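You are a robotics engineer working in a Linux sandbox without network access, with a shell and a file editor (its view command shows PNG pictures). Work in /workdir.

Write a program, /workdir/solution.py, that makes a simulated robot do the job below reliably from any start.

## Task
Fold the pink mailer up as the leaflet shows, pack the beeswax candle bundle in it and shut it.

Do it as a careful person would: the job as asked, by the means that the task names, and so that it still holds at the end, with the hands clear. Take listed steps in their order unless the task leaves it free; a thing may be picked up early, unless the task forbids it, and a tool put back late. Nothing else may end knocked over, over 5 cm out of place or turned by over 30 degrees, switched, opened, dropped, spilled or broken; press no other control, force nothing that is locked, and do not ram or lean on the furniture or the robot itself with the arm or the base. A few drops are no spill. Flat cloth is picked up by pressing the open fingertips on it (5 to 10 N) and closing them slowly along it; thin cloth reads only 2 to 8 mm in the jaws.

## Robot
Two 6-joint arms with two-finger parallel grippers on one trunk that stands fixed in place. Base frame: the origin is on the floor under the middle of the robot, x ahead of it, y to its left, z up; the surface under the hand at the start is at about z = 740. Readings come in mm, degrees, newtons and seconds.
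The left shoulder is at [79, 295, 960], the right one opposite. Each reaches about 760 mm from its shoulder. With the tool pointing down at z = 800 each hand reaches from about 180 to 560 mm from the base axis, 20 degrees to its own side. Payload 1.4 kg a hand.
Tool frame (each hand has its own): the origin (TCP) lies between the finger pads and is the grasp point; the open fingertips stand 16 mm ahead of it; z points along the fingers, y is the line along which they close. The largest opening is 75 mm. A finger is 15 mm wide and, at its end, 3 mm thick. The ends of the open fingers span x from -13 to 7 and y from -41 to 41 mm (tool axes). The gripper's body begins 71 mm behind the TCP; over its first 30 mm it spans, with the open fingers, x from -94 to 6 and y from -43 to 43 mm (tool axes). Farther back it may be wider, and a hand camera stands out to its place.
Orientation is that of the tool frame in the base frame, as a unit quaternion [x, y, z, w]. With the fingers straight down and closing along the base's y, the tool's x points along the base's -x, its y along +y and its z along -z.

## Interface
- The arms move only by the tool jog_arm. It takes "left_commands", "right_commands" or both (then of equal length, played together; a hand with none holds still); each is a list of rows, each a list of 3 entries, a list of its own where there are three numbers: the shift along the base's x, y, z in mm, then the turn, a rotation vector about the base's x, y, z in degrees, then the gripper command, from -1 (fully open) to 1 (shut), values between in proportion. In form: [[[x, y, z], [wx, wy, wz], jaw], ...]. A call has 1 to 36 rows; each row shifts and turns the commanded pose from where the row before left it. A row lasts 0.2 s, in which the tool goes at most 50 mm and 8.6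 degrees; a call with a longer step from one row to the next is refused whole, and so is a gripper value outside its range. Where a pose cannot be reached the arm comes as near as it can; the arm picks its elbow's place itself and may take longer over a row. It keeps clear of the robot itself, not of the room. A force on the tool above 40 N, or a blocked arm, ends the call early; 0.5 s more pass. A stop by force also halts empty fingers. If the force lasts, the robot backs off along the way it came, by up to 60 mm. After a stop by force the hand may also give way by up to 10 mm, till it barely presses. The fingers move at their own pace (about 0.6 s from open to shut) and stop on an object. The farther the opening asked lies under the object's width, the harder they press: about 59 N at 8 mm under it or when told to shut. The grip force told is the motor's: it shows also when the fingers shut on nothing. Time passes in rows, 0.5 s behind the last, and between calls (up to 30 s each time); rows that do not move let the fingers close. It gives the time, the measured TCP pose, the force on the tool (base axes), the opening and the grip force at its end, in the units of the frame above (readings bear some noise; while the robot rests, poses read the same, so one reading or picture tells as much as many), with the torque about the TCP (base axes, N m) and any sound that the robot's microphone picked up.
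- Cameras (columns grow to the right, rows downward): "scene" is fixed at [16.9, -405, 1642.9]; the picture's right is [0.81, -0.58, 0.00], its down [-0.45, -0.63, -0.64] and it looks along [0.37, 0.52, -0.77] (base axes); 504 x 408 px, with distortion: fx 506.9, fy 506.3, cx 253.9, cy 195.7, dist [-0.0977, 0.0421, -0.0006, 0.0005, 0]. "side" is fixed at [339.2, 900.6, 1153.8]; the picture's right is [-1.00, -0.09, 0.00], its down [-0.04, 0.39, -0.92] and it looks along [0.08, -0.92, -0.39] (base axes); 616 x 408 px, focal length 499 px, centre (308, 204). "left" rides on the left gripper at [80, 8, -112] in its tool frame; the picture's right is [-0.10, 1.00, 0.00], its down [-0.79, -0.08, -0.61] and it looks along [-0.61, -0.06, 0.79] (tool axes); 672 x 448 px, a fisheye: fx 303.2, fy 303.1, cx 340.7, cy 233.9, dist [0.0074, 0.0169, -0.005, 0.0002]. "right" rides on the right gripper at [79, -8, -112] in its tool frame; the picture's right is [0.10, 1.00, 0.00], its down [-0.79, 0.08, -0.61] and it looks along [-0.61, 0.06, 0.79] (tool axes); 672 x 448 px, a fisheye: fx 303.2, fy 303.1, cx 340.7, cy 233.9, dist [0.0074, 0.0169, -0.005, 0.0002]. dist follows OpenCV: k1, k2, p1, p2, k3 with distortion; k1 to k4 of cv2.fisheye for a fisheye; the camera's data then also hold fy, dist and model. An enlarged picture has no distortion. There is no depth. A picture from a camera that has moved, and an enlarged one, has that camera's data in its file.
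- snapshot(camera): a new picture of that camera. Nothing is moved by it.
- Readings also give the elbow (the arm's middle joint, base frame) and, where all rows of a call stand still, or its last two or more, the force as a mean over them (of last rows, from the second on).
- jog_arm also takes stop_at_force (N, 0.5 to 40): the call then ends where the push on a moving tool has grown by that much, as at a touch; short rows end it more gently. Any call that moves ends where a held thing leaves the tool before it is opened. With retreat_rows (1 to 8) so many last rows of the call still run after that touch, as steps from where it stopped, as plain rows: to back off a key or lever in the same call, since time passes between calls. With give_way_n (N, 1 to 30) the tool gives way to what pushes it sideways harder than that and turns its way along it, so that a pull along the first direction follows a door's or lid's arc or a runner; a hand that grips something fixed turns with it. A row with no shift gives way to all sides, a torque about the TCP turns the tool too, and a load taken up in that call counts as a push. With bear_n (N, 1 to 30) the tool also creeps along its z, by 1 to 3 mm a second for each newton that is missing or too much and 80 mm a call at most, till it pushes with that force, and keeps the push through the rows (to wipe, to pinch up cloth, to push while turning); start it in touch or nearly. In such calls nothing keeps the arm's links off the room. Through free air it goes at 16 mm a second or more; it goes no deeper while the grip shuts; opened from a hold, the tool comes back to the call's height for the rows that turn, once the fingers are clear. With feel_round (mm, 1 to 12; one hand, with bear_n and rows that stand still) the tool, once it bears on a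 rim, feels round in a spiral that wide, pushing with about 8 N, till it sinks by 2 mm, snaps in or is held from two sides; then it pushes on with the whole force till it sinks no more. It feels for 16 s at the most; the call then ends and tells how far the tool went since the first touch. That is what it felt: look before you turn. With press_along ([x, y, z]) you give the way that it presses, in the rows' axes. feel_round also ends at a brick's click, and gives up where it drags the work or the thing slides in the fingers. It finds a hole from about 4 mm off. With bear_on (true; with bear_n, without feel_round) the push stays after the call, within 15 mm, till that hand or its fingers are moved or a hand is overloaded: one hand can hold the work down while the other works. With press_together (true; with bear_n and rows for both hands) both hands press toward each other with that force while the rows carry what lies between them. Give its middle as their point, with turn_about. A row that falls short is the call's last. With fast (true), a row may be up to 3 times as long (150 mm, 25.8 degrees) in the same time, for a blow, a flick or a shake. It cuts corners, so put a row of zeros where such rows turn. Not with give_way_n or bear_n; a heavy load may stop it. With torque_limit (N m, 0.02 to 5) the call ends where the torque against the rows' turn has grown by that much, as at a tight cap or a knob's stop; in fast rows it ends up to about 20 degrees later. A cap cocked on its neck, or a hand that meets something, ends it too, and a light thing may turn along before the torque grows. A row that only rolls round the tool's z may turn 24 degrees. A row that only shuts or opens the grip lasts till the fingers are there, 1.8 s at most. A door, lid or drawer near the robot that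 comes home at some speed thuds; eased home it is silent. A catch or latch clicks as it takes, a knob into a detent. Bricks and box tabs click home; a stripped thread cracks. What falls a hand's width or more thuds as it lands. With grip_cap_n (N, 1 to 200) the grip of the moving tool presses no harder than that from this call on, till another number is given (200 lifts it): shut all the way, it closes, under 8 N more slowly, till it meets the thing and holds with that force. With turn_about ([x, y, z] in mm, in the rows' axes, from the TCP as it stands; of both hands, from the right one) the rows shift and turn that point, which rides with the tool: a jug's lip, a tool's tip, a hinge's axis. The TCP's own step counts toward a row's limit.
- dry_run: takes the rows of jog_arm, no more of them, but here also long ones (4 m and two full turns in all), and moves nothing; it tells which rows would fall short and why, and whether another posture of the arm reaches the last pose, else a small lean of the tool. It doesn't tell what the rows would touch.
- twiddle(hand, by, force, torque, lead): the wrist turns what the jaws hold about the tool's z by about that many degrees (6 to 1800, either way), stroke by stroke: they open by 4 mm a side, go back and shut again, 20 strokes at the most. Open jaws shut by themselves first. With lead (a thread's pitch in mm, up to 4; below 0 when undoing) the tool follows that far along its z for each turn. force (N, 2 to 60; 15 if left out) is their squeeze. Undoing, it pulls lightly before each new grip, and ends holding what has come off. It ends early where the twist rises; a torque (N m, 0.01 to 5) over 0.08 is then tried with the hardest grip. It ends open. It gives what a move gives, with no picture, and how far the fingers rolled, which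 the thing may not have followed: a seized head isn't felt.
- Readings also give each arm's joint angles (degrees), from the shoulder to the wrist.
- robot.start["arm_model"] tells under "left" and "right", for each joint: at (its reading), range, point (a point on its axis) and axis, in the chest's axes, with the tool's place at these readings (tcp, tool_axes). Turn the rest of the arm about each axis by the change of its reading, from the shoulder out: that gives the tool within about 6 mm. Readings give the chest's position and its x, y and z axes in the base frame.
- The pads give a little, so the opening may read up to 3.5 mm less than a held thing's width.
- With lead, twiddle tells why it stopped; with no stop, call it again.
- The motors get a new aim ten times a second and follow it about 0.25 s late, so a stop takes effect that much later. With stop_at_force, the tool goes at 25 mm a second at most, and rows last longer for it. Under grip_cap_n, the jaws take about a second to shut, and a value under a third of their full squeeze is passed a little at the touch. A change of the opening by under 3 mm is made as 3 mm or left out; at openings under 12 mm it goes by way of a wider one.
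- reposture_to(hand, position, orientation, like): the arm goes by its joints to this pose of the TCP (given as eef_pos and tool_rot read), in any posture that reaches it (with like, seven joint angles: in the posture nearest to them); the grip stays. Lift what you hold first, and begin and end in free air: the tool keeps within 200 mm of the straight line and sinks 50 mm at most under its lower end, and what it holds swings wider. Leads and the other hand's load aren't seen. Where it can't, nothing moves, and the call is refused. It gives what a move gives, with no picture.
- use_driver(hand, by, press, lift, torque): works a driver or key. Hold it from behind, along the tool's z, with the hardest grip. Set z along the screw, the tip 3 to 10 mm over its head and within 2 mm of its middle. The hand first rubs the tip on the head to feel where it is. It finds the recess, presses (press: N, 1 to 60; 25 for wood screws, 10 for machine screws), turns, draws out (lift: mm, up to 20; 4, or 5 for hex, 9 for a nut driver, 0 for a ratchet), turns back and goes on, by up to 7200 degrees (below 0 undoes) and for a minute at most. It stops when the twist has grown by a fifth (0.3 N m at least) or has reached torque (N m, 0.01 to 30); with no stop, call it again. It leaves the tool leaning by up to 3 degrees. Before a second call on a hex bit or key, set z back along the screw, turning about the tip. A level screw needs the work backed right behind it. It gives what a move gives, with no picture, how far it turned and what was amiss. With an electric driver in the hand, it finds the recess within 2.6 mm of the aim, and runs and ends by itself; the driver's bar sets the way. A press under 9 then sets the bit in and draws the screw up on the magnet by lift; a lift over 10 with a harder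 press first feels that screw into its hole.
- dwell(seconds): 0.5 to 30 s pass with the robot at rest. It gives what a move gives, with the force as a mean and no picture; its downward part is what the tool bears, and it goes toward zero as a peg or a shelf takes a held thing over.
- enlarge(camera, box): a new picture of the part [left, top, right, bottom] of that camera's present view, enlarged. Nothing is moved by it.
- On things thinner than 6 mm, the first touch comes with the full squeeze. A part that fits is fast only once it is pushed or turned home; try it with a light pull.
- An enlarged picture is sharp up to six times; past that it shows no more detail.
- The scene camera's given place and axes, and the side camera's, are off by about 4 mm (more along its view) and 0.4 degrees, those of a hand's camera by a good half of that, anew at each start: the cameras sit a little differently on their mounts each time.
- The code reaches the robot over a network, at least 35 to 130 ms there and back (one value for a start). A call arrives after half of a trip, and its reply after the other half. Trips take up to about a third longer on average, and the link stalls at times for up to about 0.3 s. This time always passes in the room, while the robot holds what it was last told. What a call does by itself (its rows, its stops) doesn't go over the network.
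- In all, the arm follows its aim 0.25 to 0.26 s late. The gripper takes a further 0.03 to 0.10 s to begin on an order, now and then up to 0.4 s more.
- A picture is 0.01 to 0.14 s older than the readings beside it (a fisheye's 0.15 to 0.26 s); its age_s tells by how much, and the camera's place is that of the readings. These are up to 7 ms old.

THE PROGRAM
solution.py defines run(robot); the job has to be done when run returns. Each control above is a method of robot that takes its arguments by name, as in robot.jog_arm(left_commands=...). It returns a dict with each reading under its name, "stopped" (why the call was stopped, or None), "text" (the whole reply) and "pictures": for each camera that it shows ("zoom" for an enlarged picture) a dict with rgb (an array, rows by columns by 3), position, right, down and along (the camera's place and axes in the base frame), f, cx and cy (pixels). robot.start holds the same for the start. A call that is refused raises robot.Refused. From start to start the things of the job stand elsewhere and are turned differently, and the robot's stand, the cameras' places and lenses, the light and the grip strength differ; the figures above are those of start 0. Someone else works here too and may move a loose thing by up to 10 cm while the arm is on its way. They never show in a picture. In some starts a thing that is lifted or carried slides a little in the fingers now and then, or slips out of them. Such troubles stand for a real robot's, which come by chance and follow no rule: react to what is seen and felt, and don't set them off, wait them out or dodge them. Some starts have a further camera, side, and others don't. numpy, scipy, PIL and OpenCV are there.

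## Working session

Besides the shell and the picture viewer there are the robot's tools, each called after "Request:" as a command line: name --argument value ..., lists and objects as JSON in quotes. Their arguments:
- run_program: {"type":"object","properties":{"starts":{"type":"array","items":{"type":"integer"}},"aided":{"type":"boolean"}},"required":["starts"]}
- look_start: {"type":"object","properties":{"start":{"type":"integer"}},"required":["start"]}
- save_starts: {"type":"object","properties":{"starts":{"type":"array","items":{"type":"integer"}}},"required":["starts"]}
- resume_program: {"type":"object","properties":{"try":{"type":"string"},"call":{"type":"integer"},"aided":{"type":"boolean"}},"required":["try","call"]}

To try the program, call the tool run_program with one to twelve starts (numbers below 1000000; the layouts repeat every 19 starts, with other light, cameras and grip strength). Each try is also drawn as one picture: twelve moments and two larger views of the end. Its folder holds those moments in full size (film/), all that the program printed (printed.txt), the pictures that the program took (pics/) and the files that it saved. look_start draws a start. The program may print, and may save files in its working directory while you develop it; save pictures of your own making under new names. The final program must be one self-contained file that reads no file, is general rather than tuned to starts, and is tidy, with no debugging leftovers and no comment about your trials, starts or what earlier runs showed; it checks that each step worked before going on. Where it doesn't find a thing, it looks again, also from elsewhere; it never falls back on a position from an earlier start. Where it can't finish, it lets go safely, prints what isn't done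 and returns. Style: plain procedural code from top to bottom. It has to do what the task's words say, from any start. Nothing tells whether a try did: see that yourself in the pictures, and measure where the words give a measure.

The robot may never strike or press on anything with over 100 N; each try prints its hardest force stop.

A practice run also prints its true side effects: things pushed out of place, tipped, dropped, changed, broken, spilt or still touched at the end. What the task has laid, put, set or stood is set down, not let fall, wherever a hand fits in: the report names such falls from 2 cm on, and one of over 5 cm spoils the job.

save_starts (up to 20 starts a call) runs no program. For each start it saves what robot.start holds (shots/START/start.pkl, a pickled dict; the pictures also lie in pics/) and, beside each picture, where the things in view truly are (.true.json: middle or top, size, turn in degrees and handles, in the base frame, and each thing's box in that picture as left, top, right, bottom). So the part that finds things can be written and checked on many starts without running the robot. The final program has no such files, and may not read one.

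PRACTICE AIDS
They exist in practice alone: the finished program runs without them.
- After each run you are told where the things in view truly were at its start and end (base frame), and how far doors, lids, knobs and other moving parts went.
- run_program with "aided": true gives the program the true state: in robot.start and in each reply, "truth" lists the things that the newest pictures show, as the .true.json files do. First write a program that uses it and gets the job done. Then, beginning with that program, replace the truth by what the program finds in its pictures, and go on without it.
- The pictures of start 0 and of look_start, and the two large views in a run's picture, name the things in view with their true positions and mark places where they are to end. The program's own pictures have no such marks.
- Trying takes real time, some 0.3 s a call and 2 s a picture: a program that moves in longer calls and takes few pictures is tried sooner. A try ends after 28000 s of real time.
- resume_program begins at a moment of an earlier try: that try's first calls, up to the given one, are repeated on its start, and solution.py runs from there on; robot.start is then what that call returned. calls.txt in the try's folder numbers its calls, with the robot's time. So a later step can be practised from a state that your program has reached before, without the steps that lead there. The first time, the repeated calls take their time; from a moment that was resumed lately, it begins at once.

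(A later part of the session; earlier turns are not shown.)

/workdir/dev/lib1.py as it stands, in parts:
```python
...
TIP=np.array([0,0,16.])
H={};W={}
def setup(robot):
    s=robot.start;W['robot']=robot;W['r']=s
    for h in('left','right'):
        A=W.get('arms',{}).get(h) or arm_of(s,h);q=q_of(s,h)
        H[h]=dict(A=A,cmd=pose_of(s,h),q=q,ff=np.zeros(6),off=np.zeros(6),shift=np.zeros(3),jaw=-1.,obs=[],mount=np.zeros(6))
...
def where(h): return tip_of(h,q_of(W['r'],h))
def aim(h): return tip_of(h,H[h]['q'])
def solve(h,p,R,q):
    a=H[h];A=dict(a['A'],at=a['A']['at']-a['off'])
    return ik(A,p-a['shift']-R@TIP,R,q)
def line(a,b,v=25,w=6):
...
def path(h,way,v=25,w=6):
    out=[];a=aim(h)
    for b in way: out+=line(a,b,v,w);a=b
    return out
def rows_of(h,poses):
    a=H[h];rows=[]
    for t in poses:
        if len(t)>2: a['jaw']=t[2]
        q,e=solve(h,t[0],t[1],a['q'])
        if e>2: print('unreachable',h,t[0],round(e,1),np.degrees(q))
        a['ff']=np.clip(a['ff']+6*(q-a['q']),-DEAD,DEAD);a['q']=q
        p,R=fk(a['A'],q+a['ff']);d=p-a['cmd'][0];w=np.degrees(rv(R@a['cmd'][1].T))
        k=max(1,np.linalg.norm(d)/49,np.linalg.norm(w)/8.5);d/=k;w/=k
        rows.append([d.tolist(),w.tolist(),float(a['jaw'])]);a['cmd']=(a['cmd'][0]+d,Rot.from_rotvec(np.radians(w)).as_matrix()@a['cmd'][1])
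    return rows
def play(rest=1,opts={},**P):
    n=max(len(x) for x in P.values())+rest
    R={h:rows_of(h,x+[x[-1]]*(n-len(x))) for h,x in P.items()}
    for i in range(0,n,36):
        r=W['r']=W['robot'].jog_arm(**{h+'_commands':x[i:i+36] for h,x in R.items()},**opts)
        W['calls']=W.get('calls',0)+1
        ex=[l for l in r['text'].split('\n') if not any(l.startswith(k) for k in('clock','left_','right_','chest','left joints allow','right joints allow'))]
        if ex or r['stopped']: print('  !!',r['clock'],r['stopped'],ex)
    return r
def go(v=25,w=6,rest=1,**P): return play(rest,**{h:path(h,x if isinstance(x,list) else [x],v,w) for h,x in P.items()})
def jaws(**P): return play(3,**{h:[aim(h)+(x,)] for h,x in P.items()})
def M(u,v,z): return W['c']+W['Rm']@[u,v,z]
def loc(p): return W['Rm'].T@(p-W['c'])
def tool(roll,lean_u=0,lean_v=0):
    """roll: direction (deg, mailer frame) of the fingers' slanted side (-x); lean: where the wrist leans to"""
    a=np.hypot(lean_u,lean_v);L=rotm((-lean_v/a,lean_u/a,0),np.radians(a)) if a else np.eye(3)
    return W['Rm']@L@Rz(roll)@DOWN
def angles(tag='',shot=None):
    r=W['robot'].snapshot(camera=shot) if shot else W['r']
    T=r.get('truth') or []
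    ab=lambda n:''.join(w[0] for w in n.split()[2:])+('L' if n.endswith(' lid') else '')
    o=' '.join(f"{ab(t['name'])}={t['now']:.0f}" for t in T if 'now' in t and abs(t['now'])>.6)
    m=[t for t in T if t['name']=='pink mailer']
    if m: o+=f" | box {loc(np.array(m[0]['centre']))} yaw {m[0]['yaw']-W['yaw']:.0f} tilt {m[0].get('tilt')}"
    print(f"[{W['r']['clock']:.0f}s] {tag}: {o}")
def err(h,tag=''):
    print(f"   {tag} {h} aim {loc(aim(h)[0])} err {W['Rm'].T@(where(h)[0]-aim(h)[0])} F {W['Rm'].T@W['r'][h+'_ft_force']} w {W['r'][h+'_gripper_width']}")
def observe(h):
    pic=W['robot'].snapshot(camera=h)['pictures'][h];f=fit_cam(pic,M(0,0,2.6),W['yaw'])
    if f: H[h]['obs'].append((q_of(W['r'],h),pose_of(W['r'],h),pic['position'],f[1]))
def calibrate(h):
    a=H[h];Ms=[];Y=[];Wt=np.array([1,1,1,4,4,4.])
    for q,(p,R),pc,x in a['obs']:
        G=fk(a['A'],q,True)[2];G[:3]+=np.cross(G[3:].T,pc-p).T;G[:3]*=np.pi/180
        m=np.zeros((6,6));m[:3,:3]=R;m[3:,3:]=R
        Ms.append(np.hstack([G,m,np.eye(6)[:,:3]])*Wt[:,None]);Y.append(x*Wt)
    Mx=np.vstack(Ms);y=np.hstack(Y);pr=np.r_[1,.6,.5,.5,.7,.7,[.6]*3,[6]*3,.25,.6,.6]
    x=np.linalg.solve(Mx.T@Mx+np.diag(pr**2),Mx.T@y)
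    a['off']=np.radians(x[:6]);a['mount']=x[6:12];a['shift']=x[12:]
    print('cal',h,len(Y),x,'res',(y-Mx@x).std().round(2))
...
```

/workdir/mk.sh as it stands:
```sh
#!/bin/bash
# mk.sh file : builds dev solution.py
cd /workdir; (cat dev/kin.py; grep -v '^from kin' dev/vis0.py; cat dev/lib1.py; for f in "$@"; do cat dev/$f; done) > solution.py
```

View /workdir/m.png

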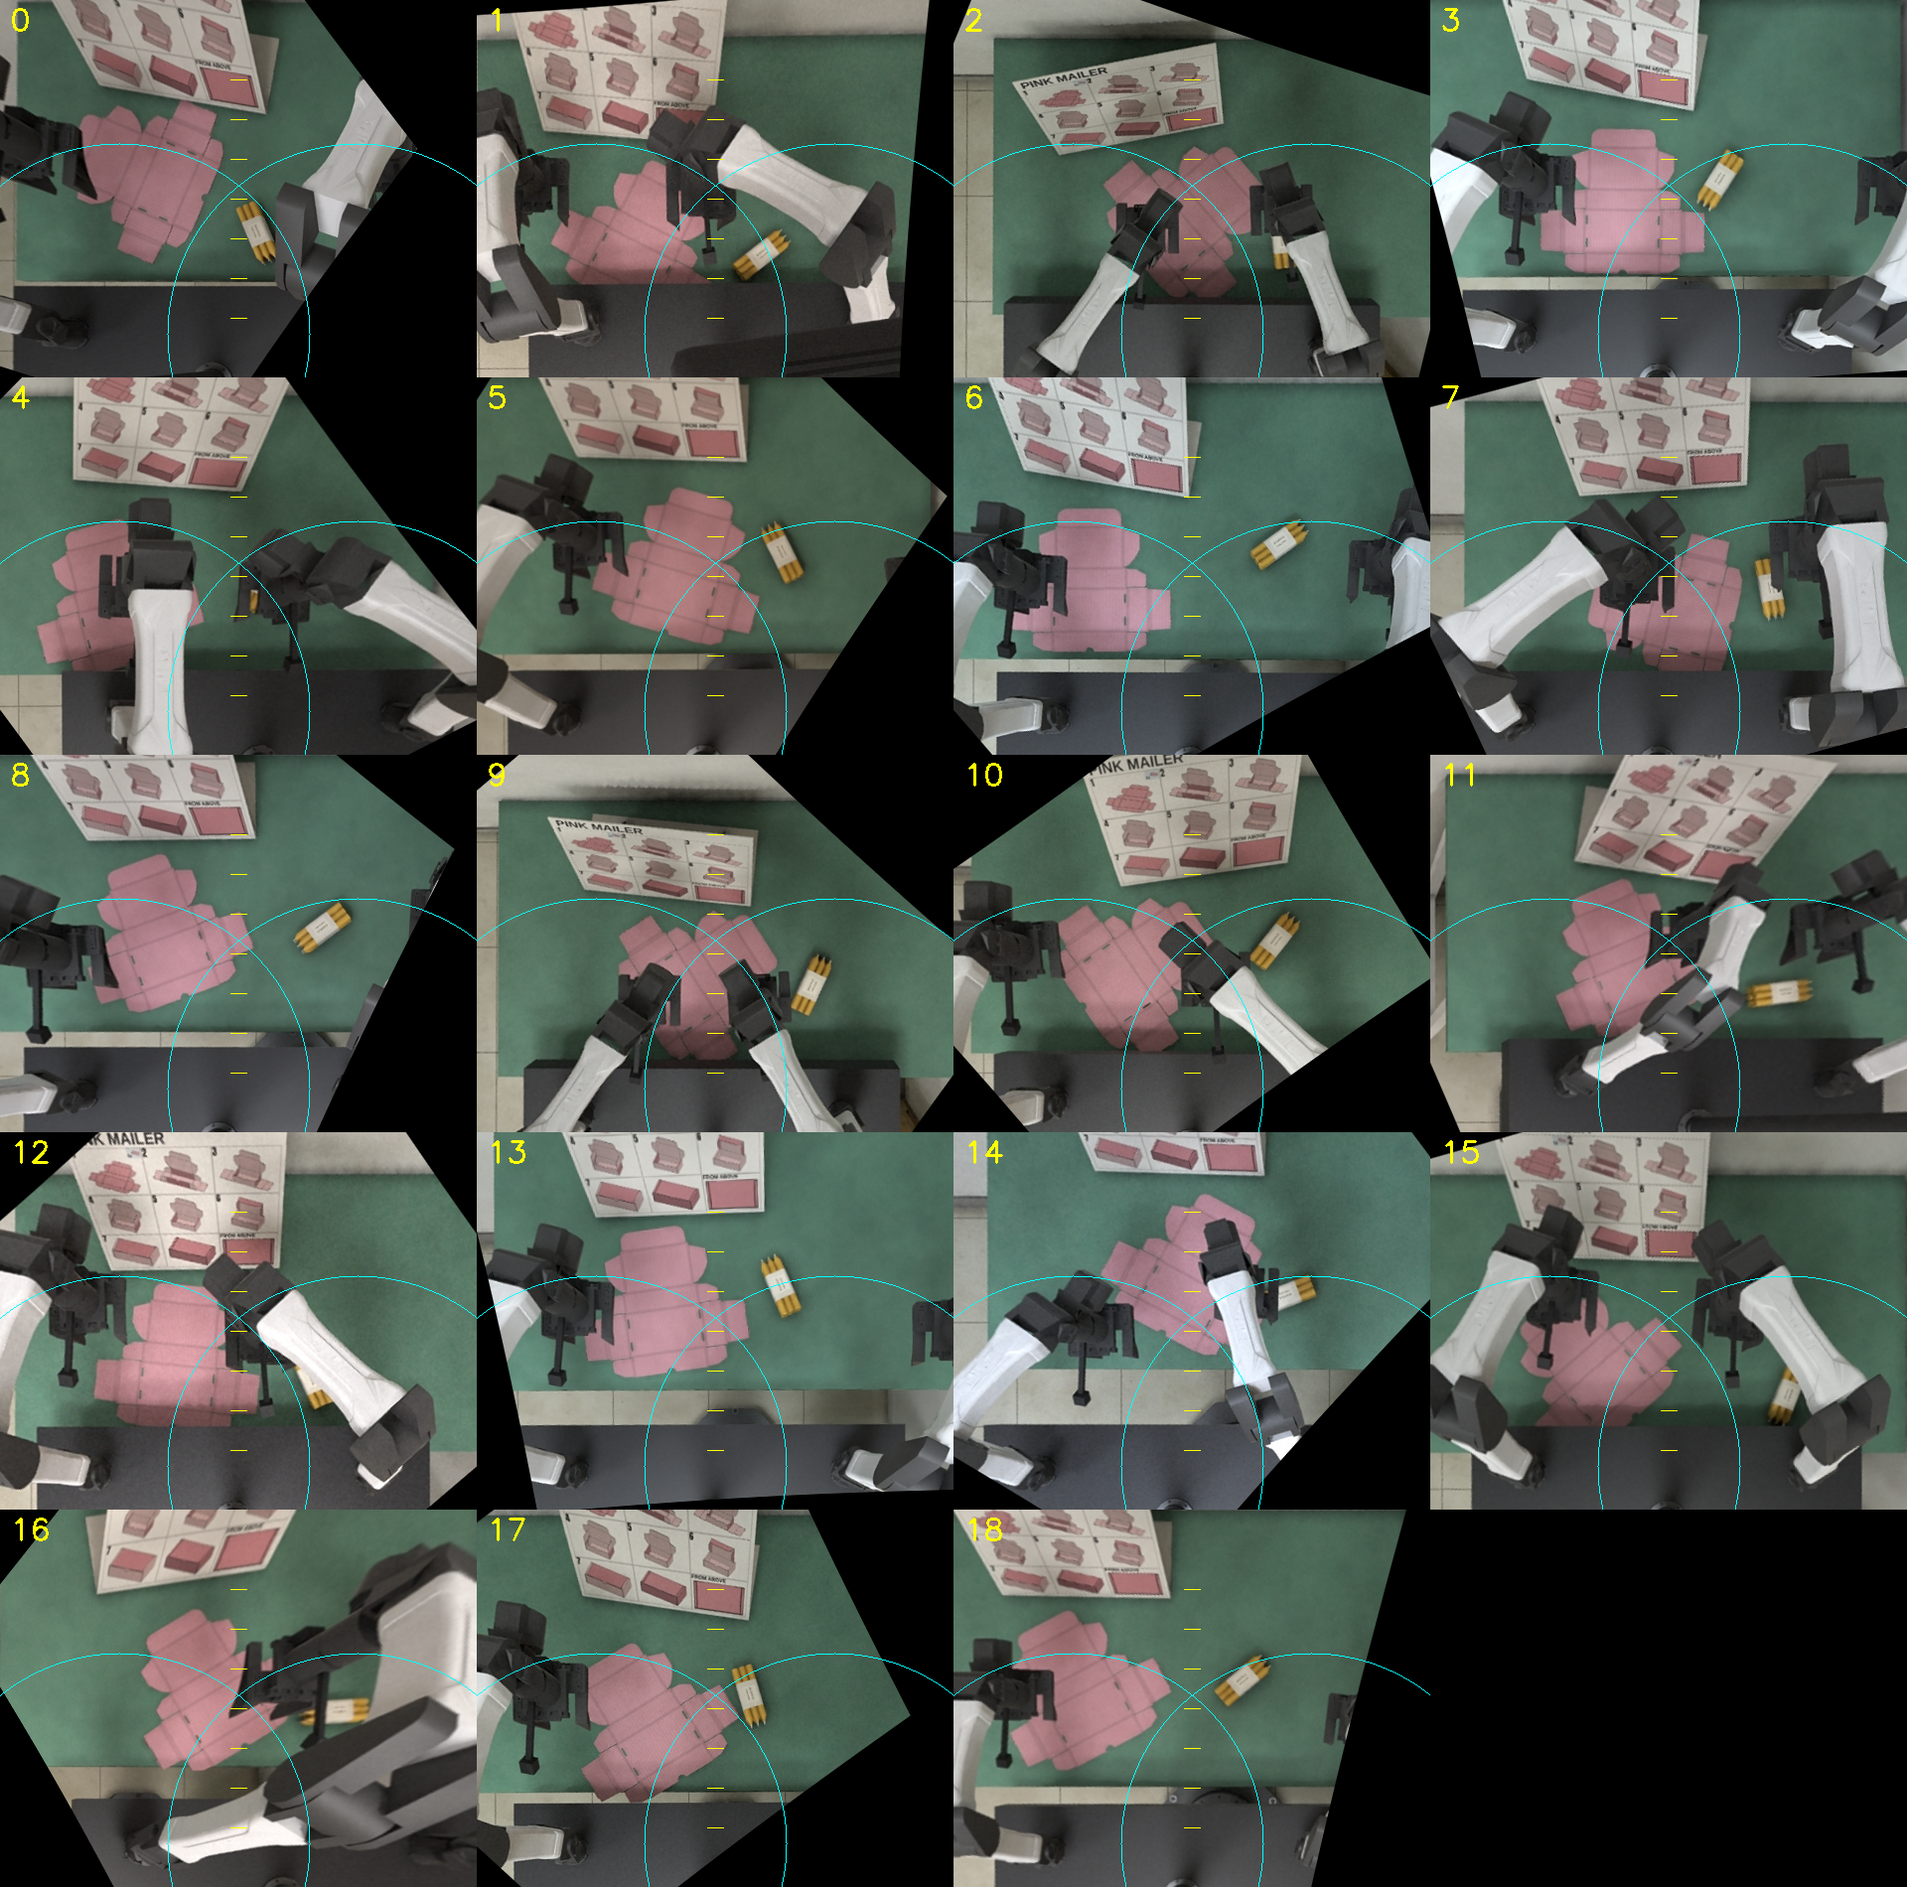

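```bash
cd /workdir
cat > dev/kin.py <<'E'
import numpy as np
from scipy.spatial.transform import Rotation as Rot
J=[0,1,3,4,5,6]
def rotm(axis,a):
    x,y,z=axis;K=np.array([[0,-z,y],[z,0,-x],[-y,x,0]])
    return np.eye(3)+np.sin(a)*K+(1-np.cos(a))*K@K
def rv(R): return Rot.from_matrix(R).as_rotvec()
def cross(a,b): return np.array([a[1]*b[2]-a[2]*b[1],a[2]*b[0]-a[0]*b[2],a[0]*b[1]-a[1]*b[0]])
def arm_of(s,h):
    m=s['arm_model'][h];C=np.array(s['chest axes']).T;c=np.array(s['chest position'])
    ax=np.array(m['axis'])[J]@C.T; ax/=np.linalg.norm(ax,axis=1)[:,None];pt=np.array(m['point'])[J]@C.T+c
    return dict(at=np.radians(m['at'])[J],lim=np.radians(m['range'])[J],pt=pt,ax=ax,wrist=pt[5]+ax[5]*((pt[4]-pt[5])@ax[5]),
      p=C@np.array(m['tcp'])+c,R=Rot.from_matrix(C@np.array(m['tool_axes']).T).as_matrix())
def fk(A,q,jac=False):
    R=np.eye(3);t=np.zeros(3);P=[];W=[]
    for i in range(6):
        P.append(R@A['pt'][i]+t);W.append(R@A['ax'][i])
        Ri=rotm(A['ax'][i],q[i]-A['at'][i]);t=t+R@(A['pt'][i]-Ri@A['pt'][i]);R=R@Ri
    p=R@A['p']+t;R=R@A['R']
    if not jac: return p,R
    W=np.array(W);P=np.array(P)
    return p,R,np.vstack([np.cross(W,p-P).T,W.T]),P
def turn(ax,a,b): return np.arctan2(ax@cross(a,b),a@b-(a@ax)*(b@ax))
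def ik(A,p,R):
    ax,pt,at=A['ax'],A['pt'],A['at'];D=R@A['R'].T;C=p+D@(A['wrist']-A['p'])
    d1=turn(ax[0],A['wrist']-pt[0],C-pt[0]);B=rotm(ax[0],-d1);D=B@D;C=B@(C-pt[0])+pt[0];w=D@ax[5]
    s=np.sign(ax[1]@cross(ax[4],ax[5]))
    d5=s*(np.arcsin(np.clip(ax[1]@w,-1,1))-np.arcsin(ax[1]@ax[5]));R5=rotm(ax[4],d5)
    dp=turn(ax[1],R5@ax[5],w);Rp=rotm(ax[1],dp);d6=turn(ax[5],ax[4],(Rp@R5).T@D@ax[4])
    g=C-Rp@(A['wrist']-pt[3])-pt[1];a=pt[2]-pt[1];b=pt[3]-pt[2];la,lb=np.linalg.norm(a),np.linalg.norm(b)
    k=(g@g-la*la-lb*lb)/(2*la*lb)
    if abs(k)>1: return None
    d3=np.arccos(k)-turn(ax[1],a,b);d2=turn(ax[1],a+rotm(ax[1],d3)@b,g)
    q=at+[d1,d2,d3,dp-d2-d3,d5,d6];mid=A['lim'].mean(1)
    return (q-mid+np.pi)%(2*np.pi)-np.pi+mid
def margin(A,q): return -99 if q is None else np.degrees(np.minimum(q-A['lim'][:,0],A['lim'][:,1]-q).min())
def pose_of(r,h): return np.array(r[h+'_eef_pos']),Rot.from_quat(r[h+'_tool_rot']).as_matrix()
def q_of(r,h): return np.radians(r[h+'_joint angles'])[J]
DOWN=np.diag([-1.,1,-1])
def Rz(d): return rotm((0,0,1),np.radians(d))
def Ry(d): return rotm((0,1,0),np.radians(d))
def Rx(d): return rotm((1,0,0),np.radians(d))
E
python3 - <<'E'
import re
s=open('/workdir/dev/lib1.py').read()
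s=s.replace("""    a=H[h];A=dict(a['A'],at=a['A']['at']-a['off'])
    return ik(A,p-a['shift']-R@TIP,R,q)""","""    a=H[h];q=ik(a['A'],p-a['shift']-R@TIP,R)
    if q is None or margin(a['A'],q-a['off'])<1.5: raise RuntimeError(f"unreachable {h} {loc(p)} {None if q is None else np.degrees(q-a['off'])}")
    return q-a['off']""").replace("def solve(h,p,R,q)","def solve(h,p,R)")
s=s.replace("""        q,e=solve(h,t[0],t[1],a['q'])
        if e>2: print('unreachable',h,t[0],round(e,1),np.degrees(q))
""","        q=solve(h,t[0],t[1])\n")
s=s.replace("""        ex=[l for l in r['text'].split('\\n') if not any(l.startswith(k) for k in('clock','left_','right_','chest','left joints allow','right joints allow'))]
        if ex or r['stopped']: print('  !!',r['clock'],r['stopped'],ex)
""","""        ex=[l for l in r['text'].split('\\n') if not any(l.startswith(k) for k in('clock','left_','right_','chest','left joints allow','right joints allow','stops so far'))]
        if ex and ex!=['']: print('  !!',r['clock'],ex)
        if r['stopped'] or 'out of reach' in r['text']: raise RuntimeError('stopped')
""")
s=s.replace("    pic=W['robot'].snapshot(camera=h)['pictures'][h];f=","    if MOCK(): return\n    pic=W['robot'].snapshot(camera=h)['pictures'][h];f=")
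s=s.replace("def calibrate(h):\n","def MOCK(): return hasattr(W['robot'],'mock')\ndef calibrate(h):\n    if MOCK(): return\n")
s=s[:s.index('YAWS=')]+'''YAWS={-23:-23.12,-91:-90.62,-82:-81.94,-90:-89.62}
def park(h):
    sg=1 if h=='left' else -1
    return np.array([270,sg*400.,940]),Rz(sg*10)@DOWN
def frame(x,y,yaw): W['yaw']=yaw;W['Rm']=Rz(yaw);W['c']=np.array([x,y,740.])
def truth_frame(shot='scene'):
    if MOCK(): return
    m=[t for t in W['robot'].snapshot(camera=shot)['truth'] if t['name']=='pink mailer'][0];frame(*m['centre'][:2],m['yaw']);print('frame',m['centre'],m['yaw'])
def calib_views(h):
    sg=1 if h=='left' else -1;H[h]['obs']=[]
    for (u,v,z,roll,lu,lv) in[(-40,-20,110,90,0,-10),(-60,-40,90,20,-20,-20),(-30,10,100,130,0,-20),(-80,20,130,70,-25,0)]:
        go(**{h:(M(sg*u,v,z),tool(90+sg*(roll-90),sg*lu,lv))});observe(h)
    calibrate(h)
def save():
    if not MOCK(): print('STATE',W['r']['clock'],repr({h:(np.round(np.degrees(H[h]['off']),2).tolist(),np.round(H[h]['shift'],1).tolist()) for h in H}))
def arc(c,d,r,a0,a1,R,step=6):
    n=int(abs(a1-a0)/step)+1
    return [(M(*(np.array(c)+r*(np.cos(np.radians(a))*np.array(d)+np.sin(np.radians(a))*np.array([0,0,1.])))),R(a) if callable(R) else R) for a in np.linspace(a0,a1,n+1)]
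'''
open('/workdir/dev/lib1.py','w').write(s)
E
cat > dev/mock.py <<'E'
import sys,pickle,json,io,contextlib,numpy as np
sys.path.insert(0,'/workdir');sys.path.insert(0,'/workdir/dev')
import kin
from scipy.spatial.transform import Rotation as Rot
class Mock:
    mock=True
    class Refused(Exception): pass
    def __init__(s,st):
        s.start=pickle.load(open(f'/workdir/shots/{st%19}/start.pkl','rb'));s.start['truth']=json.load(open(f'/workdir/shots/{st%19}/pics/000_scene.true.json'))['things']
        s.A={h:kin.arm_of(s.start,h) for h in('left','right')};s.P={h:kin.pose_of(s.start,h) for h in s.A};s.r=dict(s.start,text='',truth=[]);s.log=[]
    def jog_arm(s,**k):
        r=dict(s.r);n=0
        for h in s.A:
            for d,w,j in k.get(h+'_commands',[]):
                p,R=s.P[h];s.P[h]=(p+d,Rot.from_rotvec(np.radians(w)).as_matrix()@R);r[h+'_gripper_width']=(1-j)*37.5
            n=max(n,len(k.get(h+'_commands',[])))
            q=np.degrees(kin.ik(s.A[h],*s.P[h]));r[h+'_joint angles']=np.insert(q,2,0);r[h+'_eef_pos']=s.P[h][0];r[h+'_tool_rot']=Rot.from_matrix(s.P[h][1]).as_quat()
        r['clock']+=.6+.2*n;s.r=r;return r
    def snapshot(s,**k): return s.r
    def enlarge(s,**k): return s.r
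    def dwell(s,**k): return s.r
if __name__=='__main__':
    import solution
    m=Mock(int(sys.argv[1]));b=io.StringIO()
    try:
        with contextlib.redirect_stdout(b): solution.run(m)
        print('mock ok',round(m.r['clock']))
    except Exception as e:
        import traceback;print(b.getvalue()[-300:]);print(''.join(traceback.format_tb(e.__traceback__)[1:3]),repr(e))
E
cat > dev/e2.py <<'E'
def prelude6(robot):
    setup(robot);frame(323,268,-89.62)
    calib_views('left')
    R=tool(90,0,-10)
    go(left=(M(0,20,30),R));go(left=(M(0,20,2),R),v=8);err('left')
    for z in(-3,-8,-13): go(left=(M(0,20,z),R));err('left')
    go(left=(M(268,17,-13),R),v=15);err('left');angles('dragged')
    go(left=(M(268,17,60),R));go(left=park('left'))
    if MOCK(): frame(320,0,-90)
    truth_frame()
    calib_views('right');save()
def run(robot):
    prelude6(robot)
    Rr=tool(90,25,-10)
    go(right=[(M(70,30,60),Rr)]);jaws(right=1,left=1)
    go(right=(M(70,30,8),Rr),v=10);err('right')
    for z in(3,-2,-7,-12): go(right=(M(70,30,z),Rr));err('right')
    Rl=tool(0,-20,-25)
    go(left=[(M(-50,-116,80),Rl)]);go(left=(M(-50,-116,8),Rl),v=10);err('left')
    for z in(3,-2): go(left=(M(-50,-116,z),Rl));err('left')
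    for v in(-110,-106,-102,-98): go(left=(M(-50,v,-1),Rl),v=3);err('left');angles()
    robot.snapshot(camera='side');b=0
    for a in(10,20,40,60,90):
        go(left=arc((-50,-54,1),(0,-1,0),42,b,a,Rl),v=5);err('left');angles(str(a));b=a
    robot.snapshot(camera='side')
    for a in(90,110,130,150):
        go(left=arc((-50,-54,1),(0,-1,0),42,b,a,Rl),v=5);err('left');angles(str(a));b=35
        go(left=arc((-50,-54,1),(0,-1,0),42,a,b,Rl),v=10);angles('released')
        W['r']=robot.dwell(seconds=5);angles('5s')
E
./mk.sh e2.py; python3 dev/mock.py 6
```

```text
mock ok 104
```

Request:
run_program --starts '[6]' --aided true

```text
start 6: the program crashed; ended at 21 s after 10 calls; force stops 1, the hardest at 40 N; side effects: mailer is still touched; picture: runs/009_start6/film.png
truly, at the start (base frame, mm): pink mailer middle [323.0, 268.0, 741.0], turned -90.0 degrees; beeswax candle bundle middle [485.0, -208.0, 757.0], turned -54.0 degrees; pink mailer inside top [327.0, 268.0, 743.0], turned -90.0 degrees; pink mailer front wall middle [244.0, 267.0, 741.0], turned to 0.0 degrees (shut 90.0, open 0.0); pink mailer left front ear middle [244.0, 383.0, 741.0], turned to -0.0 degrees (shut 90.0, open 0.0); pink mailer left outer wall middle [322.0, 389.0, 741.0], turned to -0.0 degrees (shut 90.0, open 0.0); pink mailer back wall middle [403.0, 268.0, 741.0], turned to -0.0 degrees (shut 90.0, open 0.0); pink mailer right front ear middle [246.0, 151.0, 741.0], turned to -0.0 degrees (shut 90.0, open 0.0); pink mailer left wall top middle [322.0, 418.0, 741.0], turned to 0.0 degrees (shut 90.0, open 0.0); pink mailer right outer wall middle [324.0, 146.0, 741.0], turned to -0.0 degrees (shut 90.0, open 0.0); pink mailer left back ear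 middle [400.0, 384.0, 741.0], turned to 0.0 degrees (shut 90.0, open 0.0); pink mailer left inner wall middle [322.0, 446.0, 741.0], turned to 0.0 degrees (shut 90.0, open 0.0); pink mailer right wall top middle [324.0, 117.0, 741.0], turned to 0.0 degrees (shut 90.0, open 0.0); pink mailer right back ear middle [402.0, 152.0, 741.0], turned to 0.0 degrees (shut 90.0, open 0.0); pink mailer right inner wall middle [324.0, 89.0, 741.0], turned to 0.0 degrees (shut 90.0, open 0.0); pink mailer lid middle [481.0, 269.0, 741.0], turned to -0.0 degrees (shut 90.0, open 0.0)
truly, at the end (base frame, mm): pink mailer middle [324.0, 262.0, 741.0], turned -89.0 degrees; beeswax candle bundle middle [485.0, -208.0, 757.0], turned -54.0 degrees; pink mailer inside top [328.0, 262.0, 743.0], turned -89.0 degrees; pink mailer back wall middle [404.0, 262.0, 742.0], turned to 0.1 degrees (shut 90.0, open 0.0); pink mailer front wall middle [245.0, 261.0, 742.0], turned to 0.2 degrees (shut 90.0, open 0.0); pink mailer right outer wall middle [326.0, 140.0, 742.0], turned to 0.7 degrees (shut 90.0, open 0.0); pink mailer left outer wall middle [323.0, 383.0, 742.0], turned to 0.1 degrees (shut 90.0, open 0.0); pink mailer right back ear middle [404.0, 147.0, 742.0], turned to 0.0 degrees (shut 90.0, open 0.0); pink mailer left back ear middle [401.0, 378.0, 742.0], turned to 0.0 degrees (shut 90.0, open 0.0); pink mailer lid middle [482.0, 263.0, 742.0], turned to -0.1 degrees (shut 90.0, open 0.0); pink mailer right front ear middle [248.0, 145.0, 742.0], turned to 0.0 degrees (shut 90.0, open 0.0); pink mailer left front ear middle [245.0, 376.0, 742.0], turned to 0.0 degrees (shut 90.0, open 0.0); pink mailer right wall top middle [326.0, 111.0, 742.0], turned to -0.0 degrees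 (shut 90.0, open 0.0); pink mailer left wall top middle [323.0, 412.0, 742.0], turned to -0.0 degrees (shut 90.0, open 0.0); pink mailer right inner wall middle [327.0, 83.0, 742.0], turned to -0.0 degrees (shut 90.0, open 0.0); pink mailer right lid wing middle [484.0, 160.0, 742.0], turned to 0.0 degrees (shut 90.0, open 0.0)
truly, parts that move: pink mailer front wall turns from 90 (shut) to 0 (open) degrees: 0 at the start, 0 to 0.2 on the way, 0.2 at the end; pink mailer left front ear turns from 90 (shut) to 0 (open) degrees: -0 at the start, -0 to -0 on the way, 0 at the end; pink mailer left outer wall turns from 90 (shut) to 0 (open) degrees: -0 at the start, -0 to 0.1 on the way, 0.1 at the end; pink mailer back wall turns from 90 (shut) to 0 (open) degrees: -0 at the start, -0 to 0.1 on the way, 0.1 at the end; pink mailer right front ear turns from 90 (shut) to 0 (open) degrees: -0 at the start, -0 to -0 on the way, 0 at the end; pink mailer left wall top turns from 90 (shut) to 0 (open) degrees: 0 at the start, 0 to 0 on the way, -0 at the end; pink mailer right outer wall turns from 90 (shut) to 0 (open) degrees: -0 at the start, -0 to 0.7 on the way, 0.7 at the end; pink mailer left back ear turns from 90 (shut) to 0 (open) degrees: 0 at the start, 0 to 0 on the way, 0 at the end
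    left aim [ 0. 20.  2.] err [-1.2 -8.1  2.4] F [-1.5  0.5  7.7] w 74.9
    left aim [ 0. 20. -3.] err [-1.2 -8.   6.9] F [-2.  -0.8 15.4] w 74.9
    left aim [ 0. 20. -8.] err [-0.6 -8.  11.4] F [-3.5 -3.6 20.9] w 74.6
    left aim [  0.  20. -13.] err [-1.1 -8.3 16. ] F [-3.4 -3.5 25.3] w 74.6
  !! 20.5 ['stopped in row 5 (left hand): the force on the tool passed its limit at 40 N (the readings are from after the stop); the commanded pose is now the measured one']
Traceback (most recent call last):
  File "solution.py", line 208, in run
    prelude6(robot)
    ~~~~~~~~^^^^^^^
  File "solution.py", line 202, in prelude6
    go(left=(M(268,17,-13),R),v=15);err('left');angles('dragged')
    ~~^^^^^^^^^^^^^^^^^^^^^^^^^^^^^
  File "solution.py", line 144, in go
    def go(v=25,w=6,rest=1,**P): return play(rest,**{h:path(h,x if isinstance(x,list) else [x],v,w) for h,x in P.items()})
                                        ~~~~^^^^^^^^^^^^^^^^^^^^^^^^^^^^^^^^^^^^^^^^^^^^^^^^^^^^^^^^^^^^^^^^^^^^^^^^^^^^^^
  File "solution.py", line 142, in play
    if r['stopped'] or 'out of reach' in r['text']: raise RuntimeError('stopped')
                                                    ^^^^^^^^^^^^^^^^^^^^^^^^^^^^^
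RuntimeError: stopped
```

```bash
cd /workdir; head -70 runs/009*/printed.txt | cut -c1-200
```

```text
    left aim [ 0. 20.  2.] err [-1.2 -8.1  2.4] F [-1.5  0.5  7.7] w 74.9
    left aim [ 0. 20. -3.] err [-1.2 -8.   6.9] F [-2.  -0.8 15.4] w 74.9
    left aim [ 0. 20. -8.] err [-0.6 -8.  11.4] F [-3.5 -3.6 20.9] w 74.6
    left aim [  0.  20. -13.] err [-1.1 -8.3 16. ] F [-3.4 -3.5 25.3] w 74.6
  !! 20.5 ['stopped in row 5 (left hand): the force on the tool passed its limit at 40 N (the readings are from after the stop); the commanded pose is now the measured one']
Traceback (most recent call last):
  File "solution.py", line 208, in run
    prelude6(robot)
    ~~~~~~~~^^^^^^^
  File "solution.py", line 202, in prelude6
    go(left=(M(268,17,-13),R),v=15);err('left');angles('dragged')
    ~~^^^^^^^^^^^^^^^^^^^^^^^^^^^^^
  File "solution.py", line 144, in go
    def go(v=25,w=6,rest=1,**P): return play(rest,**{h:path(h,x if isinstance(x,list) else [x],v,w) for h,x in P.items()})
                                        ~~~~^^^^^^^^^^^^^^^^^^^^^^^^^^^^^^^^^^^^^^^^^^^^^^^^^^^^^^^^^^^^^^^^^^^^^^^^^^^^^^
  File "solution.py", line 142, in play
    if r['stopped'] or 'out of reach' in r['text']: raise RuntimeError('stopped')
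                                                    ^^^^^^^^^^^^^^^^^^^^^^^^^^^^^
RuntimeError: stopped
```

```bash
cd /workdir; cat > dev/e3.py <<'E'
def je(h,tag):
    print(f"{tag:>14} err {W['Rm'].T@(where(h)[0]-aim(h)[0])} q {np.round(10*np.degrees(q_of(W['r'],h)-H[h]['q']))} ff {np.round(10*np.degrees(H[h]['ff']))} F {W['Rm'].T@W['r'][h+'_ft_force']}")
def run(robot):
    setup(robot);frame(323,268,-89.62)
    calib_views('left')
    R=tool(90,0,-10)
    go(left=(M(0,20,70),R));je('left','a');go(left=aim('left'),rest=3);je('left','wait')
    go(left=(M(0,20,20),R),v=8);je('left','down8');go(left=aim('left'),rest=3);je('left','wait')
    go(left=(M(0,20,70),R),v=8,rest=0);je('left','up8 r0');go(left=aim('left'),rest=3);je('left','wait')
    for k in range(4): go(left=(M(0,20,60-10*k),R),v=3);je('left','down3')
    for k in range(4): go(left=(M(0,25+5*k,30),R),v=3);je('left','fwd')
    for k in range(4): go(left=(M(0,35-5*k,30),R),v=3);je('left','back')
    for k in range(3): go(left=(M(80+80*k,20,30),R),v=15);je('left','right')
    for k in range(3): go(left=(M(240,20,25-5*k),R),v=3);je('left','down')
    for k in range(8): go(left=(M(240,20,10-2*k),R),v=3);je('left',f'z{10-2*k}')
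    for k in range(4): go(left=(M(240-10*k,20,-4),R),v=3);je('left','drag');angles()
E
./mk.sh e3.py; python3 dev/mock.py 6
```

```text
mock ok 62
```

Request:
run_program --starts '[6]' --aided true

```text
start 6: the program ran to its end; ended at 63 s after 40 calls; force stops 0; side effects: mailer right inner is still touched; picture: runs/010_start6/film.png
truly, at the start (base frame, mm): pink mailer middle [323.0, 268.0, 741.0], turned -90.0 degrees; beeswax candle bundle middle [485.0, -208.0, 757.0], turned -54.0 degrees; pink mailer inside top [327.0, 268.0, 743.0], turned -90.0 degrees; pink mailer front wall middle [244.0, 267.0, 741.0], turned to 0.0 degrees (shut 90.0, open 0.0); pink mailer left front ear middle [244.0, 383.0, 741.0], turned to -0.0 degrees (shut 90.0, open 0.0); pink mailer left outer wall middle [322.0, 389.0, 741.0], turned to -0.0 degrees (shut 90.0, open 0.0); pink mailer back wall middle [403.0, 268.0, 741.0], turned to -0.0 degrees (shut 90.0, open 0.0); pink mailer right front ear middle [246.0, 151.0, 741.0], turned to -0.0 degrees (shut 90.0, open 0.0); pink mailer left wall top middle [322.0, 418.0, 741.0], turned to 0.0 degrees (shut 90.0, open 0.0); pink mailer right outer wall middle [324.0, 146.0, 741.0], turned to -0.0 degrees (shut 90.0, open 0.0); pink mailer left back ear middle [400.0, 384.0, 741.0], turned to 0.0 degrees (shut 90.0, open 0.0); pink mailer left inner wall middle [322.0, 446.0, 741.0], turned to 0.0 degrees (shut 90.0, open 0.0); pink mailer right wall top middle [324.0, 117.0, 741.0], turned to 0.0 degrees (shut 90.0, open 0.0); pink mailer right back ear middle [402.0, 152.0, 741.0], turned to 0.0 degrees (shut 90.0, open 0.0); pink mailer right inner wall middle [324.0, 89.0, 741.0],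 turned to 0.0 degrees (shut 90.0, open 0.0); pink mailer lid middle [481.0, 269.0, 741.0], turned to -0.0 degrees (shut 90.0, open 0.0)
truly, at the end (base frame, mm): pink mailer middle [325.0, 275.0, 742.0], turned -89.0 degrees; beeswax candle bundle middle [485.0, -208.0, 757.0], turned -54.0 degrees; pink mailer inside top [329.0, 275.0, 743.0], turned -89.0 degrees; pink mailer right inner wall middle [327.0, 96.0, 741.0], turned to 0.1 degrees (shut 90.0, open 0.0); pink mailer right wall top middle [327.0, 125.0, 742.0], turned to -0.1 degrees (shut 90.0, open 0.0); pink mailer right outer wall middle [327.0, 154.0, 742.0], turned to 0.0 degrees (shut 90.0, open 0.0); pink mailer right back ear middle [405.0, 160.0, 742.0], turned to 0.0 degrees (shut 90.0, open 0.0); pink mailer right front ear middle [248.0, 158.0, 742.0], turned to -0.0 degrees (shut 90.0, open 0.0); pink mailer right lid wing middle [485.0, 174.0, 741.0], turned to 0.0 degrees (shut 90.0, open 0.0); pink mailer back wall middle [405.0, 276.0, 741.0], turned to -0.0 degrees (shut 90.0, open 0.0); pink mailer front wall middle [246.0, 274.0, 742.0], turned to 0.0 degrees (shut 90.0, open 0.0); pink mailer lid middle [483.0, 277.0, 741.0], turned to 0.0 degrees (shut 90.0, open 0.0); pink mailer tuck flap middle [557.0, 277.0, 742.0], turned to -0.0 degrees (shut 90.0, open 0.0); pink mailer left back ear middle [402.0, 392.0, 742.0], turned to 0.0 degrees (shut 90.0, open 0.0); pink mailer left outer wall middle [324.0, 397.0, 742.0], turned to 0.0 degrees (shut 90.0, open 0.0); pink mailer left front ear middle [246.0, 390.0, 742.0], turned to 0.0 degrees (shut 90.0, open 0.0)
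truly, parts that move: pink mailer front wall turns from 90 (shut) to 0 (open) degrees: 0 at the start, 0 to 0 on the way, 0 at the end; pink mailer left front ear turns from 90 (shut) to 0 (open) degrees: -0 at the start, -0 to -0 on the way, 0 at the end; pink mailer left outer wall turns from 90 (shut) to 0 (open) degrees: -0 at the start, -0 to -0 on the way, 0 at the end; pink mailer back wall turns from 90 (shut) to 0 (open) degrees: -0 at the start, -0 to -0 on the way, -0 at the end; pink mailer right front ear turns from 90 (shut) to 0 (open) degrees: -0 at the start, -0 to -0 on the way, -0 at the end; pink mailer left wall top turns from 90 (shut) to 0 (open) degrees: 0 at the start, 0 to 0 on the way, 0 at the end; pink mailer right outer wall turns from 90 (shut) to 0 (open) degrees: -0 at the start, -0 to -0 on the way, 0 at the end; pink mailer left back ear turns from 90 (shut) to 0 (open) degrees: 0 at the start, 0 to 0 on the way, 0 at the end
   back err [-1.7 -1.7 -1. ] q [-1.  0.  3. -0.  3. -1.] ff [  4. -16.  10. -11.   9.   9.] F [ 1.3  3.4 -2.2]
          back err [-2.3 -2.  -1.7] q [-2.  2.  3. -1.  3. -3.] ff [  4. -16.  10. -11.  10.   9.] F [-0.2  3.7 -2. ]
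         right err [-1.2 -1.4 -4.2] q [-1.  8.  1. -3.  0. -2.] ff [  4.  16. -10.  11.  10.   9.] F [-1.9 -3.9  0.4]
         right err [ 0.1 -1.  -3.5] q [ 0.  8. -3.  1. -2.  1.] ff [  4.  16. -10.  11.  10.   9.] F [-2.3 -3.2  1.4]
         right err [-0.2 -0.9 -3. ] q [ 0.  5. -1. -0. -1. -1.] ff [  4.  16. -10.  11.  10.   9.] F [-4.  -3.3  1.4]
          down err [-0.8 -0.5 -2.7] q [ 0.  5. -2.  1.  2.  2.] ff [  3.  16.   8. -11.  10.   9.] F [ 0.1 -0.   2. ]
          down err [-2.7 -2.5 -3.5] q [ 0.  3.  4. -1.  2.  2.] ff [  3.  16.  10. -11.  10.   9.] F [0.3 0.1 2.2]
          down err [-2.3 -2.  -3.1] q [0. 4. 2. 1. 2. 2.] ff [  3.  16.  10. -11.  10.   9.] F [ 0.2 -0.2  1.4]
           z10 err [-2.7 -2.5 -3.7] q [0. 4. 2. 1. 2. 2.] ff [  3.  16.  10. -11.  10.   9.] F [0.2 0.9 2.6]
            z8 err [-1.7 -2.4 -2.7] q [1. 3. 3. 0. 2. 2.] ff [  3.  16.  10. -11.  10.   9.] F [-0.5  0.2  1.3]
            z6 err [-1.7 -2.4 -1.3] q [1. 1. 2. 3. 2. 2.] ff [  3.  16.  10. -11.  10.   9.] F [0.6 1.2 5.6]
            z4 err [-1.3 -2.   0.7] q [ 1. -2.  1.  5.  2.  2.] ff [  3.  16.  10. -11.  10.   9.] F [0.1 0.4 8.1]
            z2 err [-1.6 -2.3  2. ] q [ 1. -3.  0.  9.  2.  2.] ff [  3.  16.  10. -11.  10.   9.] F [-1.8 -0.3  7.2]
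            z0 err [-1.6 -2.3  4. ] q [ 1. -6. -0. 12.  2.  2.] ff [  3.  16.  10. -11.  10.   9.] F [-0.7 -0.3  9.2]
           z-2 err [-1.6 -2.3  6. ] q [ 1. -9. -1. 15.  2.  2.] ff [  3.  16.  10. -11.  10.   9.] F [-2.1 -0.2 10.2]
           z-4 err [-1.8 -2.5  7.7] q [  1. -11.  -1.  18.   2.   2.] ff [  3.  16.  10. -11.  10.   9.] F [-1.4 -0.1 10.3]
          drag err [-1.8 -2.5  7.7] q [  1. -11.  -1.  18.   2.   2.] ff [  3.  16.  10. -11.  10.   9.] F [-1.8 -0.7 11.3]
[58s] :  | box [0. 0. 1.] yaw -0 tilt 0
          drag err [6.3 0.2 9.3] q [  5. -12.  -5.   9.  -3.   6.] ff [ -4. -16.  10. -11.   2.  -9.] F [5.7 2.5 2.7]
[60s] :  | box [0. 0. 2.] yaw -0 tilt 0
          drag err [13.9  0.8 10.4] q [  8. -14.  -4.  -3. -13.   7.] ff [ -4. -16.  10. -11.  -6.  -9.] F [5.5 1.6 4. ]
[62s] :  | box [-1.  1.  2.] yaw -0 tilt 0
          drag err [17.2  3.6 11.1] q [  7. -13.  -7.  -7. -18.   6.] ff [ -4. -16.  10. -11. -10.  -9.] F [5.3 2.3 3.3]
[63s] :  | box [-7.  2.  1.] yaw 1 tilt 0
```

```bash
cd /workdir; head -70 runs/010*/printed.txt | cut -c1-200
```

```text
             a err [-0.8 -5.5 -3.7] q [-1.  9. -1.  9. -2. -6.] ff [  4.  16.  10. -11.  10.   9.] F [-1.  -0.5  1.7]
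          wait err [-1.6 -4.5 -3.7] q [-1.  9. -1.  7.  2. -1.] ff [  4.  16.  10. -11.  10.   9.] F [-1.1  0.8  1.8]
         down8 err [-1.7 -5.9 -3.5] q [-1.  7.  1.  7.  2.  0.] ff [  3.  16.  10. -11.  10.   9.] F [-0.4  0.4  1. ]
          wait err [-1.6 -5.4 -3.5] q [-1.  7.  1.  6.  2.  0.] ff [  3.  16.  10. -11.  10.   9.] F [ 0.3 -0.2  1.8]
        up8 r0 err [-0.2  2.9  2.1] q [-0. -2. -3. -0.  2.  0.] ff [  3. -16. -10.  11.  10.   9.] F [-0.8 -0.2 -2.7]
          wait err [-0.4  1.1  2.1] q [-0. -2. -3.  4.  2.  0.] ff [  3. -16. -10.  11.  10.   9.] F [-0.7 -0.2 -3.1]
         down3 err [-1.3 -4.5 -3.7] q [-0.  6.  3.  2.  3.  0.] ff [  3.  16.  10. -11.  10.   9.] F [-0.3 -0.2  2.7]
         down3 err [-1.3 -4.1 -2.9] q [-0.  6.  1.  4.  3.  0.] ff [  3.  16.  10. -11.  10.   9.] F [-0.2  0.6  1.7]
         down3 err [-1.3 -3.9 -3.7] q [-0.  7.  2.  1.  3.  0.] ff [  3.  16.  10. -11.  10.   9.] F [-0.4  0.   2.2]
         down3 err [-0.7 -3.3 -3.6] q [ 1.  8. -0.  2.  3.  0.] ff [  3.  16.  10. -11.  10.   9.] F [-0.4 -0.1  2.6]
           fwd err [-1.9 -0.1 -2.5] q [-2.  6. -1. -1.  3.  1.] ff [ -3.  16. -10.  11.   9.   3.] F [ 0.7 -3.8  0.9]
           fwd err [-1.8 -2.  -3.2] q [-1.  6.  1. -2.  4.  2.] ff [ -4.  16. -10.  11.   8.  -4.] F [ 0.3 -4.7  1.5]
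           fwd err [-1.6 -1.3 -3.1] q [-1.  8. -2.  1.  3. -0.] ff [ -4.  16. -10.  11.   7.  -9.] F [-0.5 -4.9  1.1]
           fwd err [-1.5 -0.5 -3.1] q [-1.  8. -3.  0.  3.  1.] ff [ -4.  16. -10.  11.   6.  -9.] F [-0.1 -4.   0.7]
          back err [-0.7 -2.7 -0.6] q [ 1.  1.  1.  4.  3. -0.] ff [  2. -16.  10. -11.   7.  -3.] F [ 0.1  3.4 -2.3]
          back err [-1.1 -1.7 -0.9] q [ 0.  1.  1.  1.  3. -0.] ff [  4. -16.  10. -11.   8.   3.] F [ 0.6  4.6 -1.8]
          back err [-1.7 -1.7 -1. ] q [-1.  0.  3. -0.  3. -1.] ff [  4. -16.  10. -11.   9.   9.] F [ 1.3  3.4 -2.2]
          back err [-2.3 -2.  -1.7] q [-2.  2.  3. -1.  3. -3.] ff [  4. -16.  10. -11.  10.   9.] F [-0.2  3.7 -2. ]
         right err [-1.2 -1.4 -4.2] q [-1.  8.  1. -3.  0. -2.] ff [  4.  16. -10.  11.  10.   9.] F [-1.9 -3.9  0.4]
         right err [ 0.1 -1.  -3.5] q [ 0.  8. -3.  1. -2.  1.] ff [  4.  16. -10.  11.  10.   9.] F [-2.3 -3.2  1.4]
         right err [-0.2 -0.9 -3. ] q [ 0.  5. -1. -0. -1. -1.] ff [  4.  16. -10.  11.  10.   9.] F [-4.  -3.3  1.4]
          down err [-0.8 -0.5 -2.7] q [ 0.  5. -2.  1.  2.  2.] ff [  3.  16.   8. -11.  10.   9.] F [ 0.1 -0.   2. ]
          down err [-2.7 -2.5 -3.5] q [ 0.  3.  4. -1.  2.  2.] ff [  3.  16.  10. -11.  10.   9.] F [0.3 0.1 2.2]
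          down err [-2.3 -2.  -3.1] q [0. 4. 2. 1. 2. 2.] ff [  3.  16.  10. -11.  10.   9.] F [ 0.2 -0.2  1.4]
           z10 err [-2.7 -2.5 -3.7] q [0. 4. 2. 1. 2. 2.] ff [  3.  16.  10. -11.  10.   9.] F [0.2 0.9 2.6]
            z8 err [-1.7 -2.4 -2.7] q [1. 3. 3. 0. 2. 2.] ff [  3.  16.  10. -11.  10.   9.] F [-0.5  0.2  1.3]
            z6 err [-1.7 -2.4 -1.3] q [1. 1. 2. 3. 2. 2.] ff [  3.  16.  10. -11.  10.   9.] F [0.6 1.2 5.6]
            z4 err [-1.3 -2.   0.7] q [ 1. -2.  1.  5.  2.  2.] ff [  3.  16.  10. -11.  10.   9.] F [0.1 0.4 8.1]
            z2 err [-1.6 -2.3  2. ] q [ 1. -3.  0.  9.  2.  2.] ff [  3.  16.  10. -11.  10.   9.] F [-1.8 -0.3  7.2]
            z0 err [-1.6 -2.3  4. ] q [ 1. -6. -0. 12.  2.  2.] ff [  3.  16.  10. -11.  10.   9.] F [-0.7 -0.3  9.2]
           z-2 err [-1.6 -2.3  6. ] q [ 1. -9. -1. 15.  2.  2.] ff [  3.  16.  10. -11.  10.   9.] F [-2.1 -0.2 10.2]
           z-4 err [-1.8 -2.5  7.7] q [  1. -11.  -1.  18.   2.   2.] ff [  3.  16.  10. -11.  10.   9.] F [-1.4 -0.1 10.3]
          drag err [-1.8 -2.5  7.7] q [  1. -11.  -1.  18.   2.   2.] ff [  3.  16.  10. -11.  10.   9.] F [-1.8 -0.7 11.3]
[58s] :  | box [0. 0. 1.] yaw -0 tilt 0
          drag err [6.3 0.2 9.3] q [  5. -12.  -5.   9.  -3.   6.] ff [ -4. -16.  10. -11.   2.  -9.] F [5.7 2.5 2.7]
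[60s] :  | box [0. 0. 2.] yaw -0 tilt 0
          drag err [13.9  0.8 10.4] q [  8. -14.  -4.  -3. -13.   7.] ff [ -4. -16.  10. -11.  -6.  -9.] F [5.5 1.6 4. ]
[62s] :  | box [-1.  1.  2.] yaw -0 tilt 0
          drag err [17.2  3.6 11.1] q [  7. -13.  -7.  -7. -18.   6.] ff [ -4. -16.  10. -11. -10.  -9.] F [5.3 2.3 3.3]
[63s] :  | box [-7.  2.  1.] yaw 1 tilt 0
```

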